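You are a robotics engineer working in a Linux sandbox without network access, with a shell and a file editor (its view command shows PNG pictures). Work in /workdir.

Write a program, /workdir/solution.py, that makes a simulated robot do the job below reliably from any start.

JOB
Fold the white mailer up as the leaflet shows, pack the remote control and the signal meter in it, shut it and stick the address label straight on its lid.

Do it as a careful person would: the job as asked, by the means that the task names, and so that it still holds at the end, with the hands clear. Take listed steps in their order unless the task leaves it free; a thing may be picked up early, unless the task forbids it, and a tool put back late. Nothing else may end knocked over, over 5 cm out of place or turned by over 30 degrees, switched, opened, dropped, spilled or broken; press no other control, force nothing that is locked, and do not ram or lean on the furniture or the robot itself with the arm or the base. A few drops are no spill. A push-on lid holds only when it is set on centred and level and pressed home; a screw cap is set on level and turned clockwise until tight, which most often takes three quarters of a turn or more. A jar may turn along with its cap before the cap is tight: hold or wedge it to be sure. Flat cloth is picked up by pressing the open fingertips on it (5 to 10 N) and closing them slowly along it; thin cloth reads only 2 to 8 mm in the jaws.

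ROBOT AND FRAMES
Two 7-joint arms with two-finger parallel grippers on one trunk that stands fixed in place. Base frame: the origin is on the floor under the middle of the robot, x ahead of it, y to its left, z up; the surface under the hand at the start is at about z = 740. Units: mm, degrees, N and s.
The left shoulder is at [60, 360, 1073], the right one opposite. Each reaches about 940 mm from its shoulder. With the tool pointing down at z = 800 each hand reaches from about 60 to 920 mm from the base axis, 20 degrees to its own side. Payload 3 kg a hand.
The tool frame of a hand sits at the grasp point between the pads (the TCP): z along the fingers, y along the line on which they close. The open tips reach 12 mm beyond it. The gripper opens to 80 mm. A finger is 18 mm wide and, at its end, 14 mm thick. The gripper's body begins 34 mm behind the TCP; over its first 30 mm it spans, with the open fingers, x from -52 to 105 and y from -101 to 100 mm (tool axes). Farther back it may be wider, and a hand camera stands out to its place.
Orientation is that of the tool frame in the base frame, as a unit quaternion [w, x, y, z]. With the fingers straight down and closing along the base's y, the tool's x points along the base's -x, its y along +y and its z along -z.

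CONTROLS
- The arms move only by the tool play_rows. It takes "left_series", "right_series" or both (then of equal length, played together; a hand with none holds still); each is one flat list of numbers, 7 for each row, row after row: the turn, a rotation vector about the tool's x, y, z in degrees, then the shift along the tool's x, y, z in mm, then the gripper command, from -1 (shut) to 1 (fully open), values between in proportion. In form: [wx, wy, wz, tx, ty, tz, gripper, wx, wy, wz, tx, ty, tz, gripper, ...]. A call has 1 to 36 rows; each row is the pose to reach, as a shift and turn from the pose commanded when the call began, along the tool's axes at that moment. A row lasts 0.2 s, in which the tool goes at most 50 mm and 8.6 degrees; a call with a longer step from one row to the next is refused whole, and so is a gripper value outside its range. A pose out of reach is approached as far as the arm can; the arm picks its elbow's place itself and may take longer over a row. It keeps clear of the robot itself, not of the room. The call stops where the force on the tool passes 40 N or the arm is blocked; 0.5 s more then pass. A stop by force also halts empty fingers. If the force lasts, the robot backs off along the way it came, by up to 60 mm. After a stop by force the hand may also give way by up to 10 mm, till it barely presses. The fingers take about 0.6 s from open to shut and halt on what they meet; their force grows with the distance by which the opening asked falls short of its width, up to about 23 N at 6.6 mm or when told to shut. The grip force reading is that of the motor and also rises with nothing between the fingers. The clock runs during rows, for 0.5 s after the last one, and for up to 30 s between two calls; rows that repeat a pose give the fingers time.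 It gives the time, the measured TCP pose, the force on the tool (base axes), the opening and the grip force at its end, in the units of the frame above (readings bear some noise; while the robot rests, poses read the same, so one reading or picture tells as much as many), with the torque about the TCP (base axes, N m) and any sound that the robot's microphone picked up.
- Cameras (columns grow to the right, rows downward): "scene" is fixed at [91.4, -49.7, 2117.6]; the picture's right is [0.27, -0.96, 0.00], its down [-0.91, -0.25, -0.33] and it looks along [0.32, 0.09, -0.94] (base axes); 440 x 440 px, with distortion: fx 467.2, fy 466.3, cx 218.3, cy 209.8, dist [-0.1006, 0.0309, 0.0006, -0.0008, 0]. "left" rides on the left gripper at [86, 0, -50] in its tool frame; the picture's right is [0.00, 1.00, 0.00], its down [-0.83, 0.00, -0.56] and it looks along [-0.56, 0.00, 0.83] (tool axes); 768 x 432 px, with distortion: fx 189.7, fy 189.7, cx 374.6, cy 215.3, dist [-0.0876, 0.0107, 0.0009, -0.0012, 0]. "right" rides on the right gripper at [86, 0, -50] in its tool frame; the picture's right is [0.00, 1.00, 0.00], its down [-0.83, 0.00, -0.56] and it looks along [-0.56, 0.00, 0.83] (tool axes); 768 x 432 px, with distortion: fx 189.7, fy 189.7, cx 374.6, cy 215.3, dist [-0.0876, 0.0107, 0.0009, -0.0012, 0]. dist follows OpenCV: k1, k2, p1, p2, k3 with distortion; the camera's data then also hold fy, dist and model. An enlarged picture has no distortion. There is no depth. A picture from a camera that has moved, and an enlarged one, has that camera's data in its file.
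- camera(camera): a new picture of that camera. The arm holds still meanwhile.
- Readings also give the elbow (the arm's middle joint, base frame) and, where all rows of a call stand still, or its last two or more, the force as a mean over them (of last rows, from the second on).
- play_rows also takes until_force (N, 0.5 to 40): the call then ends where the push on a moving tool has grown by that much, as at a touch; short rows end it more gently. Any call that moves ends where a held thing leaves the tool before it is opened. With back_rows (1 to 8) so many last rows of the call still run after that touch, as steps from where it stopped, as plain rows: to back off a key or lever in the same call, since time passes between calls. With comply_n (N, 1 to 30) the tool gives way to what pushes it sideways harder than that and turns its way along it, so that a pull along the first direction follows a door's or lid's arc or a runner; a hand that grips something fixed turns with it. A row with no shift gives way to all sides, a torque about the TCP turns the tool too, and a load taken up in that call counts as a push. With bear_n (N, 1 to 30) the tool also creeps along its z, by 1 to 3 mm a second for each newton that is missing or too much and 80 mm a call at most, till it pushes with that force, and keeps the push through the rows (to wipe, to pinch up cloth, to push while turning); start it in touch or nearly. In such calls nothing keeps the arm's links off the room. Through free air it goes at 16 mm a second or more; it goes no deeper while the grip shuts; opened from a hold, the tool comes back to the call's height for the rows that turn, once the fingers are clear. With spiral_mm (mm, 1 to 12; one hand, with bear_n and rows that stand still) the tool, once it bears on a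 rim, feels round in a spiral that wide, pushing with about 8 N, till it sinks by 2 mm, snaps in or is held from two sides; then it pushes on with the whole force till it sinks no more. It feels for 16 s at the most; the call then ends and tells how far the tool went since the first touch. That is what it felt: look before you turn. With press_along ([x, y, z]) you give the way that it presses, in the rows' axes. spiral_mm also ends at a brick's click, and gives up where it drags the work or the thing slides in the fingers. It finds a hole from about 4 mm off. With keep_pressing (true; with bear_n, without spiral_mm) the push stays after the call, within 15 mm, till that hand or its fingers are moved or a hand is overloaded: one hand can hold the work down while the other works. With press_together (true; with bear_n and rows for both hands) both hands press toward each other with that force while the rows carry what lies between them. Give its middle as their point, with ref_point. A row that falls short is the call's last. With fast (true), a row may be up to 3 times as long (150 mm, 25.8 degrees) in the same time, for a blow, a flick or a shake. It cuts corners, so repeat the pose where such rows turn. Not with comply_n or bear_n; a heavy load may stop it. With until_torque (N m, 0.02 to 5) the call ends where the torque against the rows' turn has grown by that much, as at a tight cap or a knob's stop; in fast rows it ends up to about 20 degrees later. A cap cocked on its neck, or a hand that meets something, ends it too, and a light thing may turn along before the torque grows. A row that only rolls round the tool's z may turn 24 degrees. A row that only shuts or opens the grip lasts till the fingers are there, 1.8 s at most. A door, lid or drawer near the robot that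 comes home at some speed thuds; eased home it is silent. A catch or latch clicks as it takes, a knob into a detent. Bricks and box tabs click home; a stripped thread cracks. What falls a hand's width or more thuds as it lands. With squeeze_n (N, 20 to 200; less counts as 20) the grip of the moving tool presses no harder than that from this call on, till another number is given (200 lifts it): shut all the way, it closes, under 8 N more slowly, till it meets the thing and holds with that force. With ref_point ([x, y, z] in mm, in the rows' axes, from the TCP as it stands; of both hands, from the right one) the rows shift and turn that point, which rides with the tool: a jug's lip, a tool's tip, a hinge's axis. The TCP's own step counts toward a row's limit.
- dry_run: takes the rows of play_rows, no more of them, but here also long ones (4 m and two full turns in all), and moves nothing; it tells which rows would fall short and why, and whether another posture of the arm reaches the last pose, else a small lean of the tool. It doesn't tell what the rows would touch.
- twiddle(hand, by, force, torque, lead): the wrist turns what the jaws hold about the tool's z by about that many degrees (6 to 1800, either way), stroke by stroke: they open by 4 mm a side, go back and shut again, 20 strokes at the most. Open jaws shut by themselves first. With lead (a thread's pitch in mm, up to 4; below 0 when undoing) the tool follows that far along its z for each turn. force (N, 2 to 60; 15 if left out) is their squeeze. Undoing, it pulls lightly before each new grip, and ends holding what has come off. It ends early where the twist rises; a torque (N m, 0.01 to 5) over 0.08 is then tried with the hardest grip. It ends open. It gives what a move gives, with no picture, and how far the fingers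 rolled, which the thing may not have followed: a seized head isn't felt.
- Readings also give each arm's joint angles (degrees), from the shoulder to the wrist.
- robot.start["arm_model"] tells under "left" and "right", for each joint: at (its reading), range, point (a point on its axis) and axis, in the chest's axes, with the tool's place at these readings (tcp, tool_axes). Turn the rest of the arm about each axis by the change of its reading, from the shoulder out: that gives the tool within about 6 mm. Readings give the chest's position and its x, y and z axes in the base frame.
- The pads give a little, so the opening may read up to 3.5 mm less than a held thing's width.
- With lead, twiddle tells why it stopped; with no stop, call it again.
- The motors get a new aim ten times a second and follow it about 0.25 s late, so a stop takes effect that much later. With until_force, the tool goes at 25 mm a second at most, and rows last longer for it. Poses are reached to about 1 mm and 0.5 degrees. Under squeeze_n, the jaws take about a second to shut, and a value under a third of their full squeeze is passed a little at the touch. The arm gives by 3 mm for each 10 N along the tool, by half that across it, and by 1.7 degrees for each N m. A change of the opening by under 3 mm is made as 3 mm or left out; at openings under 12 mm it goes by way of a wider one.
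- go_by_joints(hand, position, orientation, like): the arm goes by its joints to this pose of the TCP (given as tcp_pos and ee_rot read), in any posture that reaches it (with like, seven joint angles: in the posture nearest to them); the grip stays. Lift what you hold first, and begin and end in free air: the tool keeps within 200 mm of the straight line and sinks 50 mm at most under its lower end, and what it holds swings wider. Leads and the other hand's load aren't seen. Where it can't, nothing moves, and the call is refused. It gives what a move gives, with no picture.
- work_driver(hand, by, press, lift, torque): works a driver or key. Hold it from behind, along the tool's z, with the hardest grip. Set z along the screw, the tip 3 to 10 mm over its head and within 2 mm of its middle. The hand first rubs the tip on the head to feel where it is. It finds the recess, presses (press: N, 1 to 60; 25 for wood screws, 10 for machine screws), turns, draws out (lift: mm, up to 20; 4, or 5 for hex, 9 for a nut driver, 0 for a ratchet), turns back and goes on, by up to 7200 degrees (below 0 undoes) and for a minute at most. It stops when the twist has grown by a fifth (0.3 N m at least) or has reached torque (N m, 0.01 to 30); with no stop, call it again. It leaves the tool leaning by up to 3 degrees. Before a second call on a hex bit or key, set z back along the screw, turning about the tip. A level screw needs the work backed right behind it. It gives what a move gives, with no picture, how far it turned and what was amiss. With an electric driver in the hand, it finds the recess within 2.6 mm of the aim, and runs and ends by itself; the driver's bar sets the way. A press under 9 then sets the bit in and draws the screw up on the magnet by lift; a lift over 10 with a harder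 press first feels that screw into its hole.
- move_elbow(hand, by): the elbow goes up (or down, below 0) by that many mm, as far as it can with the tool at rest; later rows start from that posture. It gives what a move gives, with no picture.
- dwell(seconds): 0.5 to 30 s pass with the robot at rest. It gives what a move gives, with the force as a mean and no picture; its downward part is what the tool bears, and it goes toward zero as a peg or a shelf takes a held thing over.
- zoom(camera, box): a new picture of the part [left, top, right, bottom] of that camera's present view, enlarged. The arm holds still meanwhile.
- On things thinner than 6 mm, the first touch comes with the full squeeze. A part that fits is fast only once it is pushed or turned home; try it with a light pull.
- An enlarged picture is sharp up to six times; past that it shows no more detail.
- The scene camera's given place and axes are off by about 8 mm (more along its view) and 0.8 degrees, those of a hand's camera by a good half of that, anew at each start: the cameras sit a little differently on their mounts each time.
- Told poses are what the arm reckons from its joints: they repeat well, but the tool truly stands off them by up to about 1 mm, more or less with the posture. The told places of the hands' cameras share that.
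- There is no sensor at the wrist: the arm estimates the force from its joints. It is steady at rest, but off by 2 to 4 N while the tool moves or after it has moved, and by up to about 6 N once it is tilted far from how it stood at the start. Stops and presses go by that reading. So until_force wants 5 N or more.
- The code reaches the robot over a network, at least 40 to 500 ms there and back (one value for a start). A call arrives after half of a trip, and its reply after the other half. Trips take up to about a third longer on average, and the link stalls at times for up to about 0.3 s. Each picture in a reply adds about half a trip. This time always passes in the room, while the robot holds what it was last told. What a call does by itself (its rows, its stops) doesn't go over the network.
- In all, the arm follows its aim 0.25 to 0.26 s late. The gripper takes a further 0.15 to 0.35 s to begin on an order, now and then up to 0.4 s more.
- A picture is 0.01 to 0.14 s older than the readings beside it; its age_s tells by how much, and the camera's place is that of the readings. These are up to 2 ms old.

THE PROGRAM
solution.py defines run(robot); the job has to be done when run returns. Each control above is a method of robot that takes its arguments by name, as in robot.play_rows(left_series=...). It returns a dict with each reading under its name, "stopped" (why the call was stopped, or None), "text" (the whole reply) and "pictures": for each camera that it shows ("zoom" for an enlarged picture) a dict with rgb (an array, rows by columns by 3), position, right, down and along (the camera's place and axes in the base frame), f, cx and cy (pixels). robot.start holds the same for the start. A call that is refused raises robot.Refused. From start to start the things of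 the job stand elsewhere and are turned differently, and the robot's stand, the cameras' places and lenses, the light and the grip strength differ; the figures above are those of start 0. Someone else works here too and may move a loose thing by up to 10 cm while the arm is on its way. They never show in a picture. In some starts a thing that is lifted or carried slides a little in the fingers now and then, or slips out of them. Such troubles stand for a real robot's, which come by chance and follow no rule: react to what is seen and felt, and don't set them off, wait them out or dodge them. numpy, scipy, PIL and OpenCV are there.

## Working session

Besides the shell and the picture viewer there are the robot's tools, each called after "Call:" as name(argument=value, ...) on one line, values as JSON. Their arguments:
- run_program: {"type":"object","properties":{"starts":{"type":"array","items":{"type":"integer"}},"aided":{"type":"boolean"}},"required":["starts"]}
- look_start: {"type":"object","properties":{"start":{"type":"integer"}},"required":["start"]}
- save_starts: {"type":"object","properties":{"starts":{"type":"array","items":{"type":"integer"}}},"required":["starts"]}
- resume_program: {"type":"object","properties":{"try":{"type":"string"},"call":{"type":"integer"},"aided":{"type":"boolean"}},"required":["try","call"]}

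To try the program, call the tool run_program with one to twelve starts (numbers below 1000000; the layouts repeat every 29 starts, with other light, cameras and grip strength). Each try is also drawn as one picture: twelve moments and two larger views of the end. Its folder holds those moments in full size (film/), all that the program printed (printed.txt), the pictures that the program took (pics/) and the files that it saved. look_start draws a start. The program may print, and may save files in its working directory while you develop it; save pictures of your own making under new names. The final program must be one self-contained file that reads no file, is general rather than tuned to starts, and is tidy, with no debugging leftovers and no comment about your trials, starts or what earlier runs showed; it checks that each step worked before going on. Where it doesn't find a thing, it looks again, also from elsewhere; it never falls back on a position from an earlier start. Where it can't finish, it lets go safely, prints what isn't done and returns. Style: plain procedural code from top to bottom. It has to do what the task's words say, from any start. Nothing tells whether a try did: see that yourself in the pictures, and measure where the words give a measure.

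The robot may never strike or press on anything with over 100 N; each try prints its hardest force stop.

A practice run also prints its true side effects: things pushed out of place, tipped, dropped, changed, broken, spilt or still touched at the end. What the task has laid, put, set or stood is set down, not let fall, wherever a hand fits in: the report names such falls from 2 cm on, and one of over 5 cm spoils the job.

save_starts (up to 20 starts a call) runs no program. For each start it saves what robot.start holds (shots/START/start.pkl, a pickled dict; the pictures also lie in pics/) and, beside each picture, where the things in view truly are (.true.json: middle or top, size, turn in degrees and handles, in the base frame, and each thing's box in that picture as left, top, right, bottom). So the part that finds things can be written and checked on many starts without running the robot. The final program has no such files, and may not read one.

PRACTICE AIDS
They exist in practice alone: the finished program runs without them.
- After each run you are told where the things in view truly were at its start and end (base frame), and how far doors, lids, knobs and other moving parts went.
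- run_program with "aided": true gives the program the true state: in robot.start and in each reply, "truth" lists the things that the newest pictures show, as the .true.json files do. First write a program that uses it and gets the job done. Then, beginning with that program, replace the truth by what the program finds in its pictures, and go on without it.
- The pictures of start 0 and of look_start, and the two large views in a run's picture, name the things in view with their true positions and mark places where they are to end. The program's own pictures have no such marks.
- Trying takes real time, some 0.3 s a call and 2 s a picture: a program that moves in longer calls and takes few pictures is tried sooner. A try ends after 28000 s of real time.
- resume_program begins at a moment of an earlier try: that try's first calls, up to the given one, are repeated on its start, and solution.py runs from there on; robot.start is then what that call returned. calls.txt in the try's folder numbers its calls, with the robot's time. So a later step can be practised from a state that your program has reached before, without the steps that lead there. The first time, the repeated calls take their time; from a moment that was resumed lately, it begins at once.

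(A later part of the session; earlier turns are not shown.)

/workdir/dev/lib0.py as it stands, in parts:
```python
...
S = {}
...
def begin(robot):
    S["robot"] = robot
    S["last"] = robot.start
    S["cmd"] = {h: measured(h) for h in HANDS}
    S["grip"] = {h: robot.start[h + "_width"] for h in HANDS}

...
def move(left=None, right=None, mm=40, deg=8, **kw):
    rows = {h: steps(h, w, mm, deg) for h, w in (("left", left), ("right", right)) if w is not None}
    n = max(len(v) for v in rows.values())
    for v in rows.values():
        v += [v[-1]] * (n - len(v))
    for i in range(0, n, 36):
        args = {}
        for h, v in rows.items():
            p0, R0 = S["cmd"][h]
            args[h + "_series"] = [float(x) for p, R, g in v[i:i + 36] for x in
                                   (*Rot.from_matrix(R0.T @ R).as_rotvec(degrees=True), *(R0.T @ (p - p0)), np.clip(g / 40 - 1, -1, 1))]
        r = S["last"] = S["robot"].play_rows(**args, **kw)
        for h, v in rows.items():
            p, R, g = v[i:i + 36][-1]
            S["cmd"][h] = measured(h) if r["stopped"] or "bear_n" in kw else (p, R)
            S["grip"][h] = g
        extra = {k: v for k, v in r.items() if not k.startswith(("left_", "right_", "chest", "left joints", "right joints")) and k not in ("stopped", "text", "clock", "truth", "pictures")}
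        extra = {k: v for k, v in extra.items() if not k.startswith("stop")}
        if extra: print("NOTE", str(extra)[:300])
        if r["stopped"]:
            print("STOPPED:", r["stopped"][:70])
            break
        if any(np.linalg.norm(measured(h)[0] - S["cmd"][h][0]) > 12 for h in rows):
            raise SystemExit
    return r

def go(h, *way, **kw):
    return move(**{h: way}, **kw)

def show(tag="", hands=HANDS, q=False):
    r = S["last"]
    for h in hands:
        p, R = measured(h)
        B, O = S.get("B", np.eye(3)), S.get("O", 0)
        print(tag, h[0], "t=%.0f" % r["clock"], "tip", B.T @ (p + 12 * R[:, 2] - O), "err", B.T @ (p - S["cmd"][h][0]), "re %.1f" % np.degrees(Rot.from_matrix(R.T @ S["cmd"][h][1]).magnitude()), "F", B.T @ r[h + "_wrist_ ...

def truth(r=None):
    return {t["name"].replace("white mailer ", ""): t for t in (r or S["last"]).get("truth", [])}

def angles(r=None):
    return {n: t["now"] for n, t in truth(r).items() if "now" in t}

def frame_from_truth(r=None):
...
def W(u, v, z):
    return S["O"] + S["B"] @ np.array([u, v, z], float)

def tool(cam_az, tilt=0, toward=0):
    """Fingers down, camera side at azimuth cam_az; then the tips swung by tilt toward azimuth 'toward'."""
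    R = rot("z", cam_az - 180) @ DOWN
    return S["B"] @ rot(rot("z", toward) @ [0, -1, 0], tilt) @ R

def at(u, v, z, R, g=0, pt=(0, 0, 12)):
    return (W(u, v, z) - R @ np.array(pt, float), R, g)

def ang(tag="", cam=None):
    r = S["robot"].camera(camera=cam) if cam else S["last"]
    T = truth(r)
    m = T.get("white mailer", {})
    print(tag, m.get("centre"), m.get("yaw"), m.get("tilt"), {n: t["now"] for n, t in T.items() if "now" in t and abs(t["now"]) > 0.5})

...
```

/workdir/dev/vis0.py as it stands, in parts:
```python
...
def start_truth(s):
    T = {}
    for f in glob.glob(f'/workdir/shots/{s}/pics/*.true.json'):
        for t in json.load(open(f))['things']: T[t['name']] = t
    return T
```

Call:
run_program(starts=[22], aided=true)

```text
start 22: the program ran to its end; ended at 95 s after 27 calls; force stops 2, the hardest at 57 N; side effects: post label is still touched; picture: runs/019_start22/film.png
truly, at the start (base frame, mm): white mailer middle [451.0, -65.0, 741.0], turned -82.0 degrees; remote control middle [557.0, 352.0, 748.0], turned -95.0 degrees; white mailer inside top [455.0, -64.0, 743.0], turned -82.0 degrees; signal meter middle [555.0, 186.0, 748.0], turned -90.0 degrees; address label middle [482.0, -362.0, 815.0], turned -114.0 degrees; label feeder middle [519.0, -379.0, 777.0], turned -114.0 degrees; white mailer right back ear middle [545.0, -168.0, 741.0], turned to 0.0 degrees (shut 90.0, open 0.0); white mailer right inner wall middle [477.0, -253.0, 741.0], turned to 0.0 degrees (shut 90.0, open 0.0); white mailer right lid wing middle [625.0, -148.0, 741.0], turned to 0.0 degrees (shut 90.0, open 0.0); white mailer right wall top middle [472.0, -222.0, 741.0], turned to 0.0 degrees (shut 90.0,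 open 0.0); white mailer right outer wall middle [468.0, -189.0, 741.0], turned to -0.0 degrees (shut 90.0, open 0.0); white mailer back wall middle [532.0, -54.0, 741.0], turned to -0.0 degrees (shut 90.0, open 0.0); white mailer right front ear middle [388.0, -189.0, 741.0], turned to -0.0 degrees (shut 90.0, open 0.0); white mailer lid middle [610.0, -43.0, 741.0], turned to -0.0 degrees (shut 90.0, open 0.0); white mailer left lid wing middle [596.0, 62.0, 741.0], turned to 0.0 degrees (shut 90.0, open 0.0); leaflet middle [816.0, -57.0, 873.0], turned -95.0 degrees
truly, at the end (base frame, mm): white mailer middle [483.0, -62.0, 742.0], turned -84.0 degrees; remote control middle [557.0, 352.0, 748.0], turned -95.0 degrees; white mailer inside top [487.0, -61.0, 743.0], turned -84.0 degrees; signal meter middle [555.0, 186.0, 748.0], turned -90.0 degrees; white mailer right wall top middle [501.0, -219.0, 742.0], turned to 0.0 degrees (shut 90.0, open 0.0); white mailer right inner wall middle [505.0, -251.0, 742.0], turned to 0.0 degrees (shut 90.0, open 0.0); white mailer right outer wall middle [498.0, -186.0, 742.0], turned to 0.0 degrees (shut 90.0, open 0.0); white mailer right front ear middle [420.0, -184.0, 754.0], turned to -0.0 degrees (shut 90.0, open 0.0); white mailer front wall middle [406.0, -70.0, 754.0], turned to 26.0 degrees (shut 90.0, open 0.0); white mailer right back ear middle [575.0, -167.0, 742.0], turned to 0.0 degrees (shut 90.0, open 0.0); label feeder middle [519.0, -380.0, 777.0], turned -114.0 degrees; white mailer left front ear middle [394.0, 44.0, 754.0], turned to -0.0 degrees (shut 90.0, open 0.0); white mailer right lid wing middle [655.0, -149.0, 742.0], turned to 0.0 degrees (shut 90.0, open 0.0); white mailer back wall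 middle [564.0, -52.0, 742.0], turned to 0.2 degrees (shut 90.0, open 0.0); white mailer left outer wall middle [469.0, 63.0, 742.0], turned to 0.0 degrees (shut 90.0, open 0.0); white mailer lid middle [643.0, -43.0, 742.0], turned to -0.3 degrees (shut 90.0, open 0.0)
truly, parts that move: white mailer right back ear turns from 90 (shut) to 0 (open) degrees: 0 at the start, 0 to 0 on the way, 0 at the end; white mailer right inner wall turns from 90 (shut) to 0 (open) degrees: 0 at the start, 0 to 0 on the way, 0 at the end; white mailer right lid wing turns from 90 (shut) to 0 (open) degrees: 0 at the start, 0 to 0 on the way, 0 at the end; white mailer right wall top turns from 90 (shut) to 0 (open) degrees: 0 at the start, 0 to 0 on the way, 0 at the end; white mailer right outer wall turns from 90 (shut) to 0 (open) degrees: -0 at the start, -0 to 0.5 on the way, 0 at the end; white mailer back wall turns from 90 (shut) to 0 (open) degrees: -0 at the start, -0 to 1.3 on the way, 0.2 at the end; white mailer right front ear turns from 90 (shut) to 0 (open) degrees: -0 at the start, -0 to -0 on the way, -0 at the end; white mailer lid turns from 90 (shut) to 0 (open) degrees: -0 at the start, -0.3 to 0.1 on the way, -0.3 at the end
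frame [451. -65. 741.] -82.12606186827438
60 [456.0, -63.0, 741.0] -82.0 0 {'front wall': 57.4}
rel [456.0, -63.0, 741.0] -82.0 0 {'front wall': 25.8}
STOPPED: stopped in row 16 (right hand): the force on the tool passed its limit
STOPPED: stopped in row 7 (right hand): the force on the tool passed its limit 
moved [455.0, -64.0, 741.0] -82.0 0 {'front wall': 25.8}
 l t=26 tip [ -24.2 -184.2   49.4] err [ 0.8  0.8 -0.6] re 0.3 F [ 1.8  1.8 -0.2] w 80.0 
 r t=26 tip [164.3   6.6  44. ] err [0. 0. 0.] re 0.0 F [-1.7  0.7 -2. ] w 69.4 
frame [455. -64. 741.] -82.42532031684216
 l t=31 tip [  20.2 -128.4   39.8] err [-0.  -0.1  0.1] re 0.2 F [ 0.4 -0.2 -1.4] w 80.0 
60 [484.0, -61.0, 755.0] -84.0 5 {'front wall': 26.1, 'back wall': 1.3}
  released [483.0, -62.0, 742.0] -84.0 0 {'front wall': 26.0}
 l t=35 tip [  20.  -105.9   46.2] err [-0.3  0.1 -0.3] re 0.2 F [ 0.1 -1.   0.1] w 80.0 
90 [483.0, -62.0, 742.0] -84.0 0 {'front wall': 26.0}
  released [483.0, -62.0, 742.0] -84.0 0 {'front wall': 26.0}
 l t=40 tip [ 20.1 -90.7  44.1] err [-0.2 -0.2 -0.2] re 0.2 F [1.5 0.  0.1] w 80.0 
110 [483.0, -62.0, 742.0] -84.0 0 {'front wall': 26.0}
  released [483.0, -62.0, 742.0] -84.0 0 {'front wall': 26.0}
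 l t=46 tip [ 20.5 -76.8  36.6] err [ 0.3 -0.1 -0.3] re 0.2 F [0.5 0.5 0.8] w 80.0 
130 [483.0, -62.0, 742.0] -84.0 0 {'front wall': 26.0}
  released [483.0, -62.0, 742.0] -84.0 0 {'front wall': 26.0}
 l t=52 tip [ 20.1 -65.8  24.9] err [-0.1  0.4 -0.4] re 0.3 F [ 1.1 -0.2  0.5] w 80.0 
150 [483.0, -62.0, 742.0] -84.0 0 {'front wall': 26.0}
  released [483.0, -62.0, 742.0] -84.0 0 {'front wall': 26.0}
 l t=60 tip [ 20.6 -60.2  11.1] err [0.4 0.2 0.3] re 0.3 F [1.9 0.8 0.2] w 80.0 
170 [483.0, -62.0, 742.0] -84.0 0 {'front wall': 26.0}
  released [483.0, -62.0, 742.0] -84.0 0 {'front wall': 26.0}
 [483.0, -62.0, 742.0] -84.0 0 {'front wall': 26.0}
later [483.0, -62.0, 742.0] -84.0 0 {'front wall': 26.0}
```

```bash
cd /workdir; cat > dev/t3.py <<'E'
import sys; sys.path.insert(0,'dev')
from vis0 import *
for s in range(29):
    T=start_truth(s)
    f=lambda n:(np.round(T[n]['centre'][:2]).astype(int).tolist(), T[n].get('yaw')) if n in T else None
    print(s, f('white mailer'), 'lab',f('address label'))
E
python3 dev/t3.py | tr '\n' ';'
sed -i 's/            print("STOPPED:", r\["stopped"\]\[:70\])/            print("STOPPED:", r["stopped"][:70])\n            if "until_force" not in kw: show(); raise SystemExit/' dev/lib0.py; grep -n -A3 STOPPED dev/lib0.py
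```

```text
0 ([458, -12], -79.0) lab ([621, -303], -112.0);1 ([376, -50], -88.0) lab ([560, -399], -82.0);2 ([526, 139], -89.0) lab ([754, -183], -80.0);3 ([506, 157], -72.0) lab ([709, -274], -88.0);4 ([472, -112], -117.0) lab ([686, -390], -91.0);5 ([464, 17], -164.0) lab ([641, -383], -99.0);6 ([563, 106], 57.0) lab ([608, -239], -93.0);7 ([606, 4], 62.0) lab ([501, -385], -76.0);8 ([366, -142], -89.0) lab ([622, -359], -86.0);9 ([466, 72], -150.0) lab ([585, -319], -55.0);10 ([600, 135], -89.0) lab ([661, -220], -91.0);11 ([553, 176], -114.0) lab ([700, -87], -122.0);12 ([474, 94], 128.0) lab ([575, -309], -95.0);13 ([557, 57], 117.0) lab ([378, -200], -105.0);14 ([366, -58], -112.0) lab ([445, -445], -112.0);15 ([451, 2], 169.0) lab ([441, -396], -114.0);16 ([436, -111], -92.0) lab ([692, -338], -89.0);17 ([493, 10], -48.0) lab ([665, -408], -82.0);18 ([377, 101], -94.0) lab ([545, -353], -91.0);19 ([450, -75], -77.0) lab ([542, -364], -119.0);20 ([468, 93], 58.0) lab ([558, -246], -54.0);21 ([556, 108], 166.0) lab ([523, -337], -114.0);22 ([451, -65], -82.0) lab ([482, -362], -114.0);23 ([449, 100], 42.0) lab ([389, -262], -61.0);24 ([572, 155], 136.0) lab ([533, -291], -53.0);25 ([383, 166], -126.0) lab ([614, -254], -119.0);26 ([448, 74], 135.0) lab ([602, -282], -87.0);27 ([530, 48], 120.0) lab ([679, -301], -77.0);28 ([527, 98], 108.0) lab ([716, -306], -106.0);56:            print("STOPPED:", r["stopped"][:70])
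57-            if "until_force" not in kw: show(); raise SystemExit
58-            break
59-        if any(np.linalg.norm(measured(h)[0] - S["cmd"][h][0]) > 12 for h in rows):
```

Call:
run_program(starts=[18], aided=true)

```text
start 18: the program ran to its end; ended at 3 s after 1 calls; force stops 0; side effects: none; picture: runs/020_start18/film.png
truly, at the start (base frame, mm): white mailer middle [377.0, 101.0, 741.0], turned -94.0 degrees; remote control middle [432.0, 408.0, 748.0], turned 112.0 degrees; white mailer inside top [381.0, 100.0, 743.0], turned -94.0 degrees; signal meter middle [566.0, 459.0, 748.0], turned 159.0 degrees; address label middle [545.0, -353.0, 815.0], turned -91.0 degrees; white mailer right lid wing middle [531.0, -15.0, 741.0], turned to 0.0 degrees (shut 90.0, open 0.0); white mailer lid middle [538.0, 90.0, 741.0], turned to -0.0 degrees (shut 90.0, open 0.0); white mailer tuck flap middle [613.0, 86.0, 741.0], turned to -0.0 degrees (shut 90.0, open 0.0); white mailer right back ear middle [450.0, -19.0, 741.0], turned to 0.0 degrees (shut 90.0, open 0.0); white mailer back wall middle [458.0, 95.0, 741.0], turned to -0.0 degrees (shut 90.0, open 0.0); leaflet middle [789.0, 89.0, 873.0], turned -84.0 degrees; white mailer right outer wall middle [370.0, -25.0, 741.0], turned to -0.0 degrees (shut 90.0, open 0.0); white mailer left inner wall middle [389.0, 290.0, 741.0], turned to -0.0 degrees (shut 90.0, open 0.0); white mailer right wall top middle [367.0, -57.0, 741.0], turned to -0.0 degrees (shut 90.0, open 0.0); white mailer left lid wing middle [544.0, 196.0, 741.0], turned to 0.0 degrees (shut 90.0, open 0.0); white mailer right inner wall middle [365.0, -89.0, 741.0], turned to -0.0 degrees (shut 90.0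, open 0.0)
truly, at the end (base frame, mm): white mailer middle [377.0, 101.0, 741.0], turned -94.0 degrees; remote control middle [432.0, 408.0, 748.0], turned 112.0 degrees; white mailer inside top [381.0, 100.0, 743.0], turned -94.0 degrees; signal meter middle [566.0, 459.0, 748.0], turned 159.0 degrees; address label middle [545.0, -353.0, 815.0], turned -91.0 degrees; white mailer left front ear middle [305.0, 220.0, 741.0], turned to -0.0 degrees (shut 90.0, open 0.0); white mailer right back ear middle [450.0, -19.0, 741.0], turned to 0.0 degrees (shut 90.0, open 0.0); white mailer left wall top middle [387.0, 259.0, 741.0], turned to -0.0 degrees (shut 90.0, open 0.0); white mailer left inner wall middle [389.0, 290.0, 741.0], turned to -0.0 degrees (shut 90.0, open 0.0); white mailer right outer wall middle [370.0, -25.0, 741.0], turned to -0.0 degrees (shut 90.0, open 0.0); white mailer left outer wall middle [385.0, 226.0, 741.0], turned to -0.0 degrees (shut 90.0, open 0.0); white mailer right lid wing middle [531.0, -15.0, 741.0], turned to 0.0 degrees (shut 90.0, open 0.0); white mailer right wall top middle [367.0, -57.0, 741.0], turned to -0.0 degrees (shut 90.0, open 0.0); white mailer back wall middle [458.0, 95.0, 741.0], turned to -0.0 degrees (shut 90.0, open 0.0); white mailer right inner wall middle [365.0, -89.0, 741.0], turned to -0.0 degrees (shut 90.0, open 0.0); white mailer lid middle [538.0, 90.0, 741.0], turned to -0.0 degrees (shut 90.0, open 0.0)
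truly, parts that move: white mailer right lid wing turns from 90 (shut) to 0 (open) degrees: 0 at the start, 0 to 0 on the way, 0 at the end; white mailer lid turns from 90 (shut) to 0 (open) degrees: -0 at the start, -0 to -0 on the way, -0 at the end; white mailer tuck flap turns from 90 (shut) to 0 (open) degrees: -0 at the start, -0 to -0 on the way, -0 at the end; white mailer right back ear turns from 90 (shut) to 0 (open) degrees: 0 at the start, 0 to 0 on the way, 0 at the end; white mailer back wall turns from 90 (shut) to 0 (open) degrees: -0 at the start, -0 to -0 on the way, -0 at the end; white mailer right outer wall turns from 90 (shut) to 0 (open) degrees: -0 at the start, -0 to -0 on the way, -0 at the end; white mailer left inner wall turns from 90 (shut) to 0 (open) degrees: -0 at the start, -0 to -0 on the way, -0 at the end; white mailer right wall top turns from 90 (shut) to 0 (open) degrees: -0 at the start, -0 to -0 on the way, -0 at the end
frame [377. 101. 741.] -93.61388075200365
NOTE {'left hand out of reach, approached as far as the arm can': 'row 9 (row 9: joint 2, 4 at its end (1 is at the shoulder); short by 9.0 mm and 3.0 degrees)'}
```

Call:
run_program(starts=[2], aided=true)

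```text
start 2: the program ran to its end; ended at 94 s after 27 calls; force stops 0; side effects: mailer right side is still touched; mailer right roll is still touched; mailer right inner is still touched; picture: runs/021_start2/film.png
truly, at the start (base frame, mm): white mailer middle [526.0, 139.0, 741.0], turned -89.0 degrees; remote control middle [548.0, 489.0, 748.0], turned 56.0 degrees; white mailer inside top [530.0, 139.0, 743.0], turned -89.0 degrees; signal meter middle [679.0, 460.0, 748.0], turned 163.0 degrees; address label middle [754.0, -183.0, 815.0], turned -80.0 degrees; white mailer left inner wall middle [522.0, 329.0, 741.0], turned to -0.0 degrees (shut 90.0, open 0.0); white mailer left front ear middle [444.0, 252.0, 741.0], turned to -0.0 degrees (shut 90.0, open 0.0); white mailer left wall top middle [522.0, 297.0, 741.0], turned to -0.0 degrees (shut 90.0, open 0.0); white mailer left outer wall middle [523.0, 264.0, 741.0], turned to -0.0 degrees (shut 90.0, open 0.0); white mailer right front ear middle [450.0, 22.0, 741.0], turned to -0.0 degrees (shut 90.0, open 0.0); white mailer right wall top middle [530.0, -19.0, 741.0], turned to -0.0 degrees (shut 90.0, open 0.0); white mailer right inner wall middle [531.0, -51.0, 741.0], turned to -0.0 degrees (shut 90.0, open 0.0); white mailer right outer wall middle [530.0, 14.0, 741.0], turned to -0.0 degrees (shut 90.0, open 0.0); white mailer left back ear middle [603.0, 256.0, 741.0], turned to 0.0 degrees (shut 90.0, open 0.0); white mailer front wall middle [446.0, 137.0, 741.0], turned to 0.0 degrees (shut 90.0, open 0.0); white mailer right back ear middle [609.0, 26.0, 741.0], turned to 0.0 degrees (shut 90.0, open 0.0)
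truly, at the end (base frame, mm): white mailer middle [565.0, 130.0, 742.0], turned -100.0 degrees; remote control middle [548.0, 489.0, 748.0], turned 56.0 degrees; white mailer inside top [569.0, 129.0, 743.0], turned -100.0 degrees; signal meter middle [679.0, 460.0, 748.0], turned 163.0 degrees; address label middle [754.0, -183.0, 815.0], turned -80.0 degrees; white mailer right wall top middle [538.0, -26.0, 741.0], turned to -0.1 degrees (shut 90.0, open 0.0); white mailer right outer wall middle [544.0, 6.0, 742.0], turned to -0.0 degrees (shut 90.0, open 0.0); white mailer right inner wall middle [533.0, -58.0, 742.0], turned to 0.5 degrees (shut 90.0, open 0.0); white mailer right front ear middle [470.0, 30.0, 755.0], turned to 0.0 degrees (shut 90.0, open 0.0); white mailer right back ear middle [624.0, 3.0, 742.0], turned to 1.0 degrees (shut 90.0, open 0.0); white mailer front wall middle [489.0, 143.0, 755.0], turned to 27.9 degrees (shut 90.0, open 0.0); white mailer right lid wing middle [705.0, -2.0, 742.0], turned to 0.6 degrees (shut 90.0, open 0.0); white mailer back wall middle [645.0, 116.0, 742.0], turned to -0.0 degrees (shut 90.0, open 0.0); white mailer left front ear middle [510.0, 256.0, 755.0], turned to -0.0 degrees (shut 90.0, open 0.0); white mailer lid middle [723.0, 102.0, 742.0], turned to 0.0 degrees (shut 90.0, open 0.0); white mailer left outer wall middle [587.0, 253.0, 742.0], turned to 0.1 degrees (shut 90.0, open 0.0)
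truly, parts that move: white mailer left inner wall turns from 90 (shut) to 0 (open) degrees: -0 at the start, -0 to -0 on the way, -0 at the end; white mailer left front ear turns from 90 (shut) to 0 (open) degrees: -0 at the start, -0 to -0 on the way, -0 at the end; white mailer left wall top turns from 90 (shut) to 0 (open) degrees: -0 at the start, -0.1 to -0 on the way, -0.1 at the end; white mailer left outer wall turns from 90 (shut) to 0 (open) degrees: -0 at the start, -0 to 0.9 on the way, 0.1 at the end; white mailer right front ear turns from 90 (shut) to 0 (open) degrees: -0 at the start, -0 to -0 on the way, 0 at the end; white mailer right wall top turns from 90 (shut) to 0 (open) degrees: -0 at the start, -0.1 to 3.2 on the way, -0.1 at the end; white mailer right inner wall turns from 90 (shut) to 0 (open) degrees: -0 at the start, -0 to 0.9 on the way, 0.5 at the end; white mailer right outer wall turns from 90 (shut) to 0 (open) degrees: -0 at the start, -1.3 to 0.9 on the way, -0 at the end
0 0 {'front wall': 55.3, 'left outer wall': 0.9, 'right outer wall': 0.9}
rel [532.0, 140.0, 741.0] -89.0 0 {'left outer wall': 0.8, 'front wall': 24.2, 'right outer wall': 0.8}
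moved [531.0, 139.0, 742.0] -89.0 0 {'front wall': 24.2, 'left outer wall': 0.8}
 l t=25 tip [ -25.1 -185.5   50.4] err [-0.1 -0.5  0.4] re 0.3 F [-0.9  0.1  1.5] w 80.0 
 r t=25 tip [152.8  -0.2   6.5] err [ 0.8 -0.2  5.5] re 0.1 F [ 0.6 -3.3 13.6] w 70.7 
frame [531. 139. 742.] -88.49256424122504
 l t=30 tip [  20.  -129.9   38.7] err [ 0.1 -1.6 -1. ] re 0.3 F [ 1.8 -3.5 -1.7] w 79.5 
60 [545.0, 137.0, 750.0] -93.0 3 {'right wall top': 3.2, 'right outer wall': -1.3, 'right inner wall': 0.7, 'front wall': 52.9}
  released [546.0, 137.0, 742.0] -93.0 0 {'right inner wall': 0.9, 'front wall': 25.8}
 l t=34 tip [  19.2 -107.2   45.9] err [-0.8 -1.2 -0.6] re 0.2 F [-1.7 -5.  -0.2] w 79.4 
90 [566.0, 130.0, 743.0] -100.0 1 {'right outer wall': 0.9, 'front wall': 58.6, 'right back ear': 0.9, 'right lid wing': 0.6}
  released [566.0, 130.0, 742.0] -100.0 0 {'right back ear': 1.0, 'front wall': 27.9, 'right lid wing': 0.6}
 l t=39 tip [ 19.9 -90.6  43.9] err [-0.1 -0.  -0.4] re 0.3 F [-0.6 -1.4  0.2] w 80.0 
110 [566.0, 130.0, 742.0] -100.0 0 {'front wall': 27.9, 'right back ear': 1.0, 'right lid wing': 0.6}
  released [566.0, 130.0, 742.0] -100.0 0 {'right back ear': 1.0, 'front wall': 27.9, 'right lid wing': 0.6}
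 l t=45 tip [ 19.5 -76.7  36.7] err [-0.4 -0.  -0.2] re 0.3 F [ 0.9 -0.8  0.7] w 80.0 
130 [566.0, 130.0, 742.0] -100.0 0 {'front wall': 27.9, 'right back ear': 1.0, 'right lid wing': 0.6}
  released [566.0, 130.0, 742.0] -100.0 0 {'right back ear': 1.0, 'front wall': 27.9, 'right lid wing': 0.6}
 l t=51 tip [ 20.3 -66.8  25. ] err [ 0.3 -0.6 -0.3] re 0.3 F [0.5 0.7 1.4] w 80.0 
150 [566.0, 130.0, 742.0] -100.0 0 {'front wall': 27.9, 'right back ear': 1.0, 'right lid wing': 0.6}
  released [566.0, 130.0, 742.0] -100.0 0 {'right back ear': 1.0, 'front wall': 27.9, 'right lid wing': 0.6}
 l t=59 tip [ 20.4 -60.4  10.8] err [ 0.4 -0.   0. ] re 0.3 F [-0.5 -1.3  0.4] w 80.0 
170 [565.0, 130.0, 742.0] -100.0 0 {'front wall': 27.9, 'right back ear': 1.0, 'right lid wing': 0.6}
  released [565.0, 130.0, 742.0] -100.0 0 {'right back ear': 1.0, 'front wall': 27.9, 'right lid wing': 0.6}
 [565.0, 130.0, 742.0] -100.0 0 {'right back ear': 1.0, 'front wall': 27.9, 'right lid wing': 0.6}
later [565.0, 130.0, 742.0] -100.0 0 {'right back ear': 1.0, 'front wall': 27.9, 'right lid wing': 0.6}
```

```bash
cd /workdir; cat > dev/e6.py <<'E'
def run(robot):
    begin(robot)
    frame_from_truth()
    Rr = tool(90, 27, -90); Rl = tool(180, 0, 0)
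    U = -10; F = (0, 53, 12)
    def pl(v, z): return at(U, v + 3, z, Rl, 80, F)
    move(left=[at(U - 100, -135, 150, Rl, 80)], right=[at(100, 45, 200, tool(0), 80), at(15, 40, 150, Rr, 80)])
    move(left=[pl(-123, 10)], right=[at(15, 40, 15, Rr, 80)])
    move(left=[pl(-120, 1)], right=[at(15, 40, 7, Rr, 80)], mm=4)
    go("right", at(15, 40, -3, Rr, 80), mm=3)
    go("left", pl(-116, 0.3), mm=4)
    def arc(a, L): return pl(-51.5 - L * np.cos(np.radians(a)), 0.3 + L * np.sin(np.radians(a)))
    go("left", *[arc(a, 56) for a in range(0, 61, 5)], mm=3); ang(60, "left")
    go("left", arc(60, 70), pl(-135, 50), mm=8); ang("rel")
    show()
    U = -25
    Rl = tool(-90, 25, 90)
    def pl(v, z): return at(U, v, z, Rl, 0, (-6, 0, 9))
    go("left", pl(-135, 60), pl(-125, 14))
    go("left", pl(-105, 12), mm=10)
    def arc(a, L=46):
        a = np.radians(a)
        return pl(-51.5 - L * np.cos(a) - 4.5 * np.sin(a), 1.5 + L * np.sin(a) - 4.5 * np.cos(a))
    for a in (60, 90, 110, 130, 150, 170):
        go("left", *[arc(b) for b in range(20, a + 1, 10)], mm=8); print(B(S["last"]["left_wrist_force"])); ang(a)
        go("left", *[arc(b) for b in range(a, 19, -10)], mm=12); ang("  released")
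    ang("", "left")
    robot.dwell(seconds=30); ang("later", "left")
def B(v): return S["B"].T @ np.array(v)
E
cat dev/lib0.py dev/e6.py > solution.py
```

```text
(no output)
```

Call:
run_program(starts=[2], aided=true)

```text
start 2: the program ran to its end; ended at 102 s after 25 calls; force stops 0; side effects: mailer is still touched; picture: runs/022_start2/film.png
truly, at the start (base frame, mm): white mailer middle [526.0, 139.0, 741.0], turned -89.0 degrees; remote control middle [548.0, 489.0, 748.0], turned 56.0 degrees; white mailer inside top [530.0, 139.0, 743.0], turned -89.0 degrees; signal meter middle [679.0, 460.0, 748.0], turned 163.0 degrees; address label middle [754.0, -183.0, 815.0], turned -80.0 degrees; white mailer left inner wall middle [522.0, 329.0, 741.0], turned to -0.0 degrees (shut 90.0, open 0.0); white mailer left front ear middle [444.0, 252.0, 741.0], turned to -0.0 degrees (shut 90.0, open 0.0); white mailer left wall top middle [522.0, 297.0, 741.0], turned to -0.0 degrees (shut 90.0, open 0.0); white mailer left outer wall middle [523.0, 264.0, 741.0], turned to -0.0 degrees (shut 90.0, open 0.0); white mailer right front ear middle [450.0, 22.0, 741.0], turned to -0.0 degrees (shut 90.0, open 0.0); white mailer right wall top middle [530.0, -19.0, 741.0], turned to -0.0 degrees (shut 90.0, open 0.0); white mailer right inner wall middle [531.0, -51.0, 741.0], turned to -0.0 degrees (shut 90.0, open 0.0); white mailer right outer wall middle [530.0, 14.0, 741.0], turned to -0.0 degrees (shut 90.0, open 0.0); white mailer left back ear middle [603.0, 256.0, 741.0], turned to 0.0 degrees (shut 90.0, open 0.0); white mailer front wall middle [446.0, 137.0, 741.0], turned to 0.0 degrees (shut 90.0, open 0.0); white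 mailer right back ear middle [609.0, 26.0, 741.0], turned to 0.0 degrees (shut 90.0, open 0.0)
truly, at the end (base frame, mm): white mailer middle [539.0, 141.0, 741.0], turned -92.0 degrees; remote control middle [548.0, 489.0, 748.0], turned 56.0 degrees; white mailer inside top [543.0, 141.0, 743.0], turned -92.0 degrees; signal meter middle [679.0, 460.0, 748.0], turned 163.0 degrees; address label middle [754.0, -183.0, 815.0], turned -80.0 degrees; white mailer back wall middle [620.0, 138.0, 743.0], turned to 3.8 degrees (shut 90.0, open 0.0); white mailer front wall middle [482.0, 143.0, 770.0], turned to 78.8 degrees (shut 90.0, open 0.0); white mailer right back ear middle [614.0, 23.0, 743.0], turned to 0.1 degrees (shut 90.0, open 0.0); white mailer left front ear middle [480.0, 257.0, 768.0], turned to -17.8 degrees (shut 90.0, open 0.0); white mailer right outer wall middle [534.0, 16.0, 742.0], turned to 0.1 degrees (shut 90.0, open 0.0); white mailer lid middle [699.0, 135.0, 749.0], turned to 0.0 degrees (shut 90.0, open 0.0); white mailer left back ear middle [623.0, 253.0, 743.0], turned to 0.1 degrees (shut 90.0, open 0.0); white mailer right front ear middle [471.0, 30.0, 768.0], turned to -17.8 degrees (shut 90.0, open 0.0); white mailer left outer wall middle [544.0, 266.0, 742.0], turned to 0.2 degrees (shut 90.0, open 0.0); white mailer right wall top middle [533.0, -17.0, 742.0], turned to -0.0 degrees (shut 90.0, open 0.0); white mailer right lid wing middle [695.0, 29.0, 749.0], turned to 0.1 degrees (shut 90.0, open 0.0)
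truly, parts that move: white mailer left inner wall turns from 90 (shut) to 0 (open) degrees: -0 at the start, -0 to -0 on the way, -0 at the end; white mailer left front ear turns from 90 (shut) to 0 (open) degrees: -0 at the start, -28.1 to -0 on the way, -17.8 at the end; white mailer left wall top turns from 90 (shut) to 0 (open) degrees: -0 at the start, -0 to -0 on the way, -0 at the end; white mailer left outer wall turns from 90 (shut) to 0 (open) degrees: -0 at the start, -0 to 2.7 on the way, 0.2 at the end; white mailer right front ear turns from 90 (shut) to 0 (open) degrees: -0 at the start, -28.1 to -0 on the way, -17.8 at the end; white mailer right wall top turns from 90 (shut) to 0 (open) degrees: -0 at the start, -0 to -0 on the way, -0 at the end; white mailer right inner wall turns from 90 (shut) to 0 (open) degrees: -0 at the start, -0 to -0 on the way, -0 at the end; white mailer right outer wall turns from 90 (shut) to 0 (open) degrees: -0 at the start, -0 to 2.7 on the way, 0.1 at the end
frame [526. 139. 741.] -88.49256424122504
60 [535.0, 139.0, 742.0] -90.0 0 {'front wall': 52.5, 'right outer wall': 0.9, 'left outer wall': 0.9}
rel [533.0, 140.0, 741.0] -90.0 0 {'right outer wall': 0.7, 'front wall': 22.7, 'left outer wall': 0.6}
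 l t=20 tip [ -10.  -185.7   50. ] err [-0.1 -0.7  0. ] re 0.3 F [0.5 2.5 2.5] w 80.0 
 r t=20 tip [14.9 44.5  6.8] err [-0.1  4.4  9.9] re 0.7 F [ 1.   5.7 15.1] w 79.9 
[-1.2 -4.8  0. ]
60 [533.0, 140.0, 745.0] -90.0 4 {'front wall': 45.3, 'back wall': 4.2, 'right outer wall': 0.8, 'left outer wall': 0.8}
  released [533.0, 140.0, 741.0] -90.0 0 {'front wall': 23.9, 'right outer wall': 0.8, 'left outer wall': 0.8}
[-0.7 -6.2 -1.2]
90 [534.0, 140.0, 751.0] -90.0 10 {'front wall': 57.4, 'back wall': 10.4, 'right outer wall': 1.9, 'left outer wall': 1.8}
  released [533.0, 140.0, 741.0] -90.0 0 {'front wall': 28.7, 'right outer wall': 0.8, 'left outer wall': 0.8}
[ -1.5 -18.    5. ]
110 [537.0, 141.0, 757.0] -90.0 18 {'front wall': 53.0, 'back wall': 17.5, 'right outer wall': 2.7, 'left outer wall': 2.7}
  released [533.0, 140.0, 741.0] -90.0 0 {'front wall': 29.4, 'back wall': 3.5, 'right outer wall': 0.8, 'left outer wall': 0.8}
[ -3.6 -22.9   2.8]
130 [549.0, 139.0, 754.0] -93.0 14 {'front wall': 62.9, 'back wall': 13.7, 'left front ear': -0.7, 'right outer wall': 2.5, 'left outer wall': 2.5, 'right front ear': -1.0}
  released [540.0, 141.0, 741.0] -92.0 0 {'front wall': 31.4, 'back wall': 3.6, 'right outer wall': 0.7, 'left outer wall': 0.6}
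[ 0.8 -0.5  8.8]
150 [540.0, 141.0, 741.0] -92.0 0 {'front wall': 135.0, 'back wall': 3.9, 'left front ear': -1.0, 'right front ear': -1.0}
  released [540.0, 141.0, 741.0] -92.0 0 {'back wall': 3.8, 'front wall': 69.0, 'left front ear': -1.4, 'right front ear': -1.4}
[ 0.4 -9.7 24.1]
170 [540.0, 141.0, 741.0] -92.0 0 {'front wall': 147.8, 'back wall': 3.8, 'left front ear': -28.1, 'right front ear': -28.1}
  released [539.0, 141.0, 741.0] -92.0 0 {'back wall': 3.8, 'front wall': 78.8, 'left front ear': -17.8, 'right front ear': -17.8}
 [539.0, 141.0, 741.0] -92.0 0 {'back wall': 3.8, 'front wall': 78.8, 'left front ear': -17.8, 'right front ear': -17.8}
later [539.0, 141.0, 741.0] -92.0 0 {'back wall': 3.8, 'front wall': 78.8, 'left front ear': -17.8, 'right front ear': -17.8}
```

```bash
cd /workdir; cat >> dev/lib0.py <<'E'

def Bv(v): return S["B"].T @ np.array(v)
def F(h): return Bv(S["last"][h + "_wrist_force"])
def cs(a): return np.array([np.cos(np.radians(a)), np.sin(np.radians(a))])

def flapper(hu, hv, az, cam_az, w=80, lean=0):
    """Pose maker: leading finger's outer bottom corner at s outward of the hinge, height z."""
    R = tool(cam_az, lean, cam_az + 180); e = cs(az)
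    sy = -np.sign((S["B"].T @ R[:, 1])[:2] @ e)
    def pl(s, z, w=w, inner=False):
        return at(hu + e[0] * s, hv + e[1] * s, z, R, w, (0, sy * (w / 2 + (0 if inner else 13)), 12))
    return pl

def onflap(a, r, n):
    c, s = cs(a)
    return np.array([r * c - n * s, 1.5 + r * s + n * c])

def lift(h, pl, L, top=55, ov=5):
    go(h, pl(L + 14, 12)); go(h, pl(L + 10, 0.8), mm=4)
    go(h, pl(L - ov, 0.6), mm=4); print("lift F", F(h))
    go(h, *[pl(*onflap(a, L - ov, -0.9)) for a in range(0, top + 1, 5)], mm=4); print("lift F", F(h)); ang("lifted")
    go(h, pl(*onflap(top, L + 8, -0.9)), pl(L + 15, L * 0.8), mm=8); ang("rest")

def sweep_pt(a, L, d=12, ov=3):
    if a <= 90: return onflap(a, L - ov, -1.5) - [0, d]
    return onflap(a, L - d - ov, -1.5)
E
cat > dev/e7.py <<'E'
def run(robot):
    begin(robot)
    frame_from_truth()
    Rh = tool(180, 22, 0)
    pl = flapper(-60, -51.5, -90, 0)
    move(left=[at(-165, 0, 150, Rh, 70)], right=[pl(80, 150)])
    move(left=[at(-165, 0, 12, Rh, 70)], right=[pl(80, 40)])
    go("left", at(-165, 0, 5, Rh, 70), mm=4); go("left", at(-161, 0, -4, Rh, 70), mm=3); show(); ang("held", "right")
    L = 59
    lift("right", pl, L)
    go("right", pl(L + 10, 14), mm=15)
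    go("right", *[pl(*sweep_pt(a, L)) for a in range(25, 91, 5)], mm=6); print(F("right")); ang(90)
    for top in (135, 150, 160, 170):
        go("right", *[pl(*sweep_pt(a, L)) for a in range(90, top + 1, 5)], mm=6); print(F("right")); ang(top)
        go("right", *[pl(*sweep_pt(a, L)) for a in range(top, 89, -10)], pl(30, 45), mm=10); ang("rest")
    go("right", pl(30, 80), pl(-40, 80), pl(-40, 45))
    for s in (0, 6, 12, 22, 35):
        go("right", pl(s, 45, 80, True), mm=5); ang("back"); go("right", pl(-20, 45, 80, True), mm=10); ang("rest")
    go("right", pl(-40, 80), pl(70, 80), pl(70, 30))
    for top in (90, 110):
        go("right", *[pl(*sweep_pt(a, L)) for a in range(45, top + 1, 5)], mm=6); print(F("right")); ang(top)
        go("right", *[pl(*sweep_pt(a, L)) for a in range(top, 44, -10)], pl(70, 30), mm=10); ang("rest")
E
sed -i 's/^    print(tag, m.get("centre").*/    print(tag, m.get("centre"), m.get("yaw"), m.get("tilt") or "", " ".join("%s=%.0f" % ("".join(w[0] for w in n.split()), t["now"]) for n, t in T.items() if "now" in t and abs(t["now"]) > 1.5))/' dev/lib0.py
cat dev/lib0.py dev/e7.py > solution.py
```

```text
(no output)
```

Call:
run_program(starts=[2], aided=true)

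```text
start 2: the program ran to its end; ended at 48 s after 19 calls; force stops 0; side effects: mailer front is still touched; mailer left inner is still touched; picture: runs/023_start2/film.png
truly, at the start (base frame, mm): white mailer middle [526.0, 139.0, 741.0], turned -89.0 degrees; remote control middle [548.0, 489.0, 748.0], turned 56.0 degrees; white mailer inside top [530.0, 139.0, 743.0], turned -89.0 degrees; signal meter middle [679.0, 460.0, 748.0], turned 163.0 degrees; address label middle [754.0, -183.0, 815.0], turned -80.0 degrees; white mailer left inner wall middle [522.0, 329.0, 741.0], turned to -0.0 degrees (shut 90.0, open 0.0); white mailer left front ear middle [444.0, 252.0, 741.0], turned to -0.0 degrees (shut 90.0, open 0.0); white mailer left wall top middle [522.0, 297.0, 741.0], turned to -0.0 degrees (shut 90.0, open 0.0); white mailer left outer wall middle [523.0, 264.0, 741.0], turned to -0.0 degrees (shut 90.0, open 0.0); white mailer right front ear middle [450.0, 22.0, 741.0], turned to -0.0 degrees (shut 90.0, open 0.0); white mailer right wall top middle [530.0, -19.0, 741.0], turned to -0.0 degrees (shut 90.0, open 0.0); white mailer right inner wall middle [531.0, -51.0, 741.0], turned to -0.0 degrees (shut 90.0, open 0.0); white mailer right outer wall middle [530.0, 14.0, 741.0], turned to -0.0 degrees (shut 90.0, open 0.0); white mailer left back ear middle [603.0, 256.0, 741.0], turned to 0.0 degrees (shut 90.0, open 0.0); white mailer front wall middle [446.0, 137.0, 741.0], turned to 0.0 degrees (shut 90.0, open 0.0); white mailer right back ear middle [609.0, 26.0, 741.0], turned to 0.0 degrees (shut 90.0, open 0.0)
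truly, at the end (base frame, mm): white mailer middle [535.0, 138.0, 741.0], turned -87.0 degrees; remote control middle [548.0, 489.0, 748.0], turned 56.0 degrees; white mailer inside top [539.0, 138.0, 743.0], turned -87.0 degrees; signal meter middle [679.0, 460.0, 748.0], turned 163.0 degrees; address label middle [754.0, -183.0, 815.0], turned -80.0 degrees; white mailer left wall top middle [526.0, 296.0, 741.0], turned to -0.4 degrees (shut 90.0, open 0.0); white mailer left inner wall middle [525.0, 328.0, 741.0], turned to 0.5 degrees (shut 90.0, open 0.0); white mailer left outer wall middle [528.0, 263.0, 741.0], turned to 0.0 degrees (shut 90.0, open 0.0); white mailer left front ear middle [497.0, 251.0, 762.0], turned to -12.5 degrees (shut 90.0, open 0.0); white mailer front wall middle [507.0, 137.0, 759.0], turned to 144.2 degrees (shut 90.0, open 0.0); white mailer left back ear middle [608.0, 257.0, 742.0], turned to 1.2 degrees (shut 90.0, open 0.0); white mailer back wall middle [616.0, 142.0, 742.0], turned to 0.0 degrees (shut 90.0, open 0.0); white mailer left lid wing middle [690.0, 253.0, 742.0], turned to 1.3 degrees (shut 90.0, open 0.0); white mailer right front ear middle [510.0, 22.0, 762.0], turned to -12.5 degrees (shut 90.0, open 0.0); white mailer right outer wall middle [542.0, 13.0, 742.0], turned to 0.0 degrees (shut 90.0, open 0.0); white mailer lid middle [695.0, 147.0, 742.0], turned to -0.0 degrees (shut 90.0, open 0.0)
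truly, parts that move: white mailer left inner wall turns from 90 (shut) to 0 (open) degrees: -0 at the start, -0 to 0.5 on the way, 0.5 at the end; white mailer left front ear turns from 90 (shut) to 0 (open) degrees: -0 at the start, -12.5 to -0 on the way, -12.5 at the end; white mailer left wall top turns from 90 (shut) to 0 (open) degrees: -0 at the start, -0.4 to -0 on the way, -0.4 at the end; white mailer left outer wall turns from 90 (shut) to 0 (open) degrees: -0 at the start, -0.7 to 3.1 on the way, 0 at the end; white mailer right front ear turns from 90 (shut) to 0 (open) degrees: -0 at the start, -12.5 to -0 on the way, -12.5 at the end; white mailer right wall top turns from 90 (shut) to 0 (open) degrees: -0 at the start, -0 to -0 on the way, -0 at the end; white mailer right inner wall turns from 90 (shut) to 0 (open) degrees: -0 at the start, -0 to -0 on the way, -0 at the end; white mailer right outer wall turns from 90 (shut) to 0 (open) degrees: -0 at the start, -0 to 0.2 on the way, 0 at the end
frame [526. 139. 741.] -88.49256424122504
 l t=7 tip [-164.3   -0.     6.5] err [-3.3 -0.1 10.5] re 0.3 F [-6.1 -7.8 32.3] w 69.9 
 r t=7 tip [ -59.6 -185.6   40.1] err [ 0.4 -1.1  0.1] re 0.3 F [-1.5 -2.2  0. ] w 80.0 
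held [527.0, 139.0, 742.0] -88.0  
lift F [ 1.8 -6.6  0.7]
lift F [ 2.9 -6.3 -2.3]
lifted [536.0, 138.0, 747.0] -87.0 3 low=3 lbe=3 fw=44 llw=2
rest [535.0, 138.0, 742.0] -87.0  fw=17
[-1.8 -4.5  3.6]
90 [535.0, 138.0, 742.0] -87.0  fw=82
[-5.  -1.4  3.3]
135 [535.0, 138.0, 742.0] -87.0  fw=125
rest [535.0, 138.0, 742.0] -87.0  fw=63
[-1.2 -4.5  7.7]
150 [535.0, 138.0, 741.0] -87.0  lfe=-2 fw=138 rfe=-2
rest [535.0, 138.0, 742.0] -87.0  fw=72
[ 3.4 -7.6 14.5]
160 [535.0, 138.0, 741.0] -87.0  lfe=-7 fw=141 rfe=-7
rest [535.0, 138.0, 742.0] -87.0  fw=78
```

```bash
cd /workdir; cat > dev/e8.py <<'E'
def run(robot):
    begin(robot)
    frame_from_truth()
    Rh = tool(180, 22, 0)
    pl = flapper(-60, -51.5, -90, 0)
    move(left=[at(-165, 0, 150, Rh, 70)], right=[pl(80, 150)])
    move(left=[at(-165, 0, 12, Rh, 70)], right=[pl(80, 40)])
    go("left", at(-165, 0, 5, Rh, 70), mm=4); go("left", at(-161, 0, -4, Rh, 70), mm=3); ang("held", "right")
    L = 59
    lift("right", pl, L)
    S["O"] = np.array(list(truth()["white mailer"]["centre"][:2]) + [740.]) - W(0, 0, 0) + S["O"]; S["O"] -= S["B"] @ [0, 1.5, 0]
    go("right", pl(L + 10, 14), mm=15)
    go("right", *[pl(*sweep_pt(a, L)) for a in range(25, 91, 5)], mm=6)
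    for top, wait in ((135, 0), (135, 10), (135, 0), (145, 0), (145, 10)):
        go("right", *[pl(*sweep_pt(a, L)) for a in range(90, top + 1, 5)], mm=6)
        if wait: robot.dwell(seconds=wait)
        a0 = angles()["front wall"]; f = F("right")
        go("right", *[pl(*sweep_pt(a, L)) for a in range(top, 89, -10)], pl(30, 45), mm=10); print(top, wait, a0, f, angles()["front wall"])
    go("right", pl(30, 80), pl(-40, 80), pl(-40, 45))
    for s in (2, 8, 14, 22, 35):
        go("right", pl(s, 45, 80, True), mm=5); a0 = angles()["front wall"]; f = F("right"); go("right", pl(-20, 45, 80, True), mm=10); print("back", a0, f, angles()["front wall"])
    go("right", pl(-40, 80), pl(70, 80), pl(70, 30))
    for top in (90, 110, 140):
        go("right", *[pl(*sweep_pt(a, L)) for a in range(45, top + 1, 5)], mm=6); a0 = angles()["front wall"]; f = F("right")
        go("right", *[pl(*sweep_pt(a, L)) for a in range(top, 44, -10)], pl(70, 30), mm=10); print(top, a0, f, angles()["front wall"])
    ang("end")
E
cat dev/lib0.py dev/e8.py > solution.py
```

```text
(no output)
```

Call:
run_program(starts=[2], aided=true)

```text
start 2: the program ran to its end; ended at 77 s after 25 calls; force stops 0; side effects: mailer left inner is still touched; picture: runs/024_start2/film.png
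truly, at the start (base frame, mm): white mailer middle [526.0, 139.0, 741.0], turned -89.0 degrees; remote control middle [548.0, 489.0, 748.0], turned 56.0 degrees; white mailer inside top [530.0, 139.0, 743.0], turned -89.0 degrees; signal meter middle [679.0, 460.0, 748.0], turned 163.0 degrees; address label middle [754.0, -183.0, 815.0], turned -80.0 degrees; white mailer left inner wall middle [522.0, 329.0, 741.0], turned to -0.0 degrees (shut 90.0, open 0.0); white mailer left front ear middle [444.0, 252.0, 741.0], turned to -0.0 degrees (shut 90.0, open 0.0); white mailer left wall top middle [522.0, 297.0, 741.0], turned to -0.0 degrees (shut 90.0, open 0.0); white mailer left outer wall middle [523.0, 264.0, 741.0], turned to -0.0 degrees (shut 90.0, open 0.0); white mailer right front ear middle [450.0, 22.0, 741.0], turned to -0.0 degrees (shut 90.0, open 0.0); white mailer right wall top middle [530.0, -19.0, 741.0], turned to -0.0 degrees (shut 90.0, open 0.0); white mailer right inner wall middle [531.0, -51.0, 741.0], turned to -0.0 degrees (shut 90.0, open 0.0); white mailer right outer wall middle [530.0, 14.0, 741.0], turned to -0.0 degrees (shut 90.0, open 0.0); white mailer left back ear middle [603.0, 256.0, 741.0], turned to 0.0 degrees (shut 90.0, open 0.0); white mailer front wall middle [446.0, 137.0, 741.0], turned to 0.0 degrees (shut 90.0, open 0.0); white mailer right back ear middle [609.0, 26.0, 741.0], turned to 0.0 degrees (shut 90.0, open 0.0)
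truly, at the end (base frame, mm): white mailer middle [535.0, 138.0, 742.0], turned -87.0 degrees; remote control middle [548.0, 489.0, 748.0], turned 56.0 degrees; white mailer inside top [539.0, 138.0, 743.0], turned -87.0 degrees; signal meter middle [679.0, 460.0, 748.0], turned 163.0 degrees; address label middle [754.0, -183.0, 815.0], turned -80.0 degrees; white mailer left wall top middle [526.0, 296.0, 741.0], turned to -0.4 degrees (shut 90.0, open 0.0); white mailer left inner wall middle [525.0, 328.0, 741.0], turned to 0.5 degrees (shut 90.0, open 0.0); white mailer left outer wall middle [528.0, 264.0, 742.0], turned to -0.0 degrees (shut 90.0, open 0.0); white mailer left front ear middle [474.0, 250.0, 769.0], turned to -1.1 degrees (shut 90.0, open 0.0); white mailer front wall middle [480.0, 135.0, 771.0], turned to 83.8 degrees (shut 90.0, open 0.0); white mailer left back ear middle [608.0, 257.0, 742.0], turned to 1.1 degrees (shut 90.0, open 0.0); white mailer left lid wing middle [689.0, 253.0, 742.0], turned to 1.2 degrees (shut 90.0, open 0.0); white mailer back wall middle [616.0, 143.0, 742.0], turned to -0.0 degrees (shut 90.0, open 0.0); white mailer right front ear middle [486.0, 21.0, 769.0], turned to -1.1 degrees (shut 90.0, open 0.0); white mailer right outer wall middle [541.0, 13.0, 742.0], turned to -0.0 degrees (shut 90.0, open 0.0); white mailer lid middle [695.0, 147.0, 742.0], turned to 0.0 degrees (shut 90.0, open 0.0)
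truly, parts that move: white mailer left inner wall turns from 90 (shut) to 0 (open) degrees: -0 at the start, -0 to 0.5 on the way, 0.5 at the end; white mailer left front ear turns from 90 (shut) to 0 (open) degrees: -0 at the start, -8.7 to -0 on the way, -1.1 at the end; white mailer left wall top turns from 90 (shut) to 0 (open) degrees: -0 at the start, -0.4 to -0 on the way, -0.4 at the end; white mailer left outer wall turns from 90 (shut) to 0 (open) degrees: -0 at the start, -0.2 to 3.2 on the way, -0 at the end; white mailer right front ear turns from 90 (shut) to 0 (open) degrees: -0 at the start, -8.7 to -0 on the way, -1.1 at the end; white mailer right wall top turns from 90 (shut) to 0 (open) degrees: -0 at the start, -0 to -0 on the way, -0 at the end; white mailer right inner wall turns from 90 (shut) to 0 (open) degrees: -0 at the start, -0 to -0 on the way, -0 at the end; white mailer right outer wall turns from 90 (shut) to 0 (open) degrees: -0 at the start, -0 to -0 on the way, -0 at the end
frame [526. 139. 741.] -88.49256424122504
held [527.0, 139.0, 742.0] -89.0  
lift F [ 1.1 -6.3 -0.8]
lift F [ 2.4 -6.  -0.6]
lifted [535.0, 139.0, 747.0] -87.0 3 low=3 lbe=3 fw=44 llw=2
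rest [534.0, 138.0, 742.0] -87.0  fw=17
135 0 131.7 [-5.8 -2.1  3.4] 67.1
135 10 132.8 [-4.  -4.4  0. ] 78.8
135 0 133.4 [-3.2 -3.4  0.1] 79.0
145 0 138.4 [-1.5 -8.4  5.1] 80.4
145 10 138.8 [-0.3 -8.1  5.2] 83.8
NOTE {'right hand out of reach, approached as far as the arm can': 'row 3 (row 3: the arm would meet the other arm; short by 35.0 mm and 0.0 degrees)'}
```

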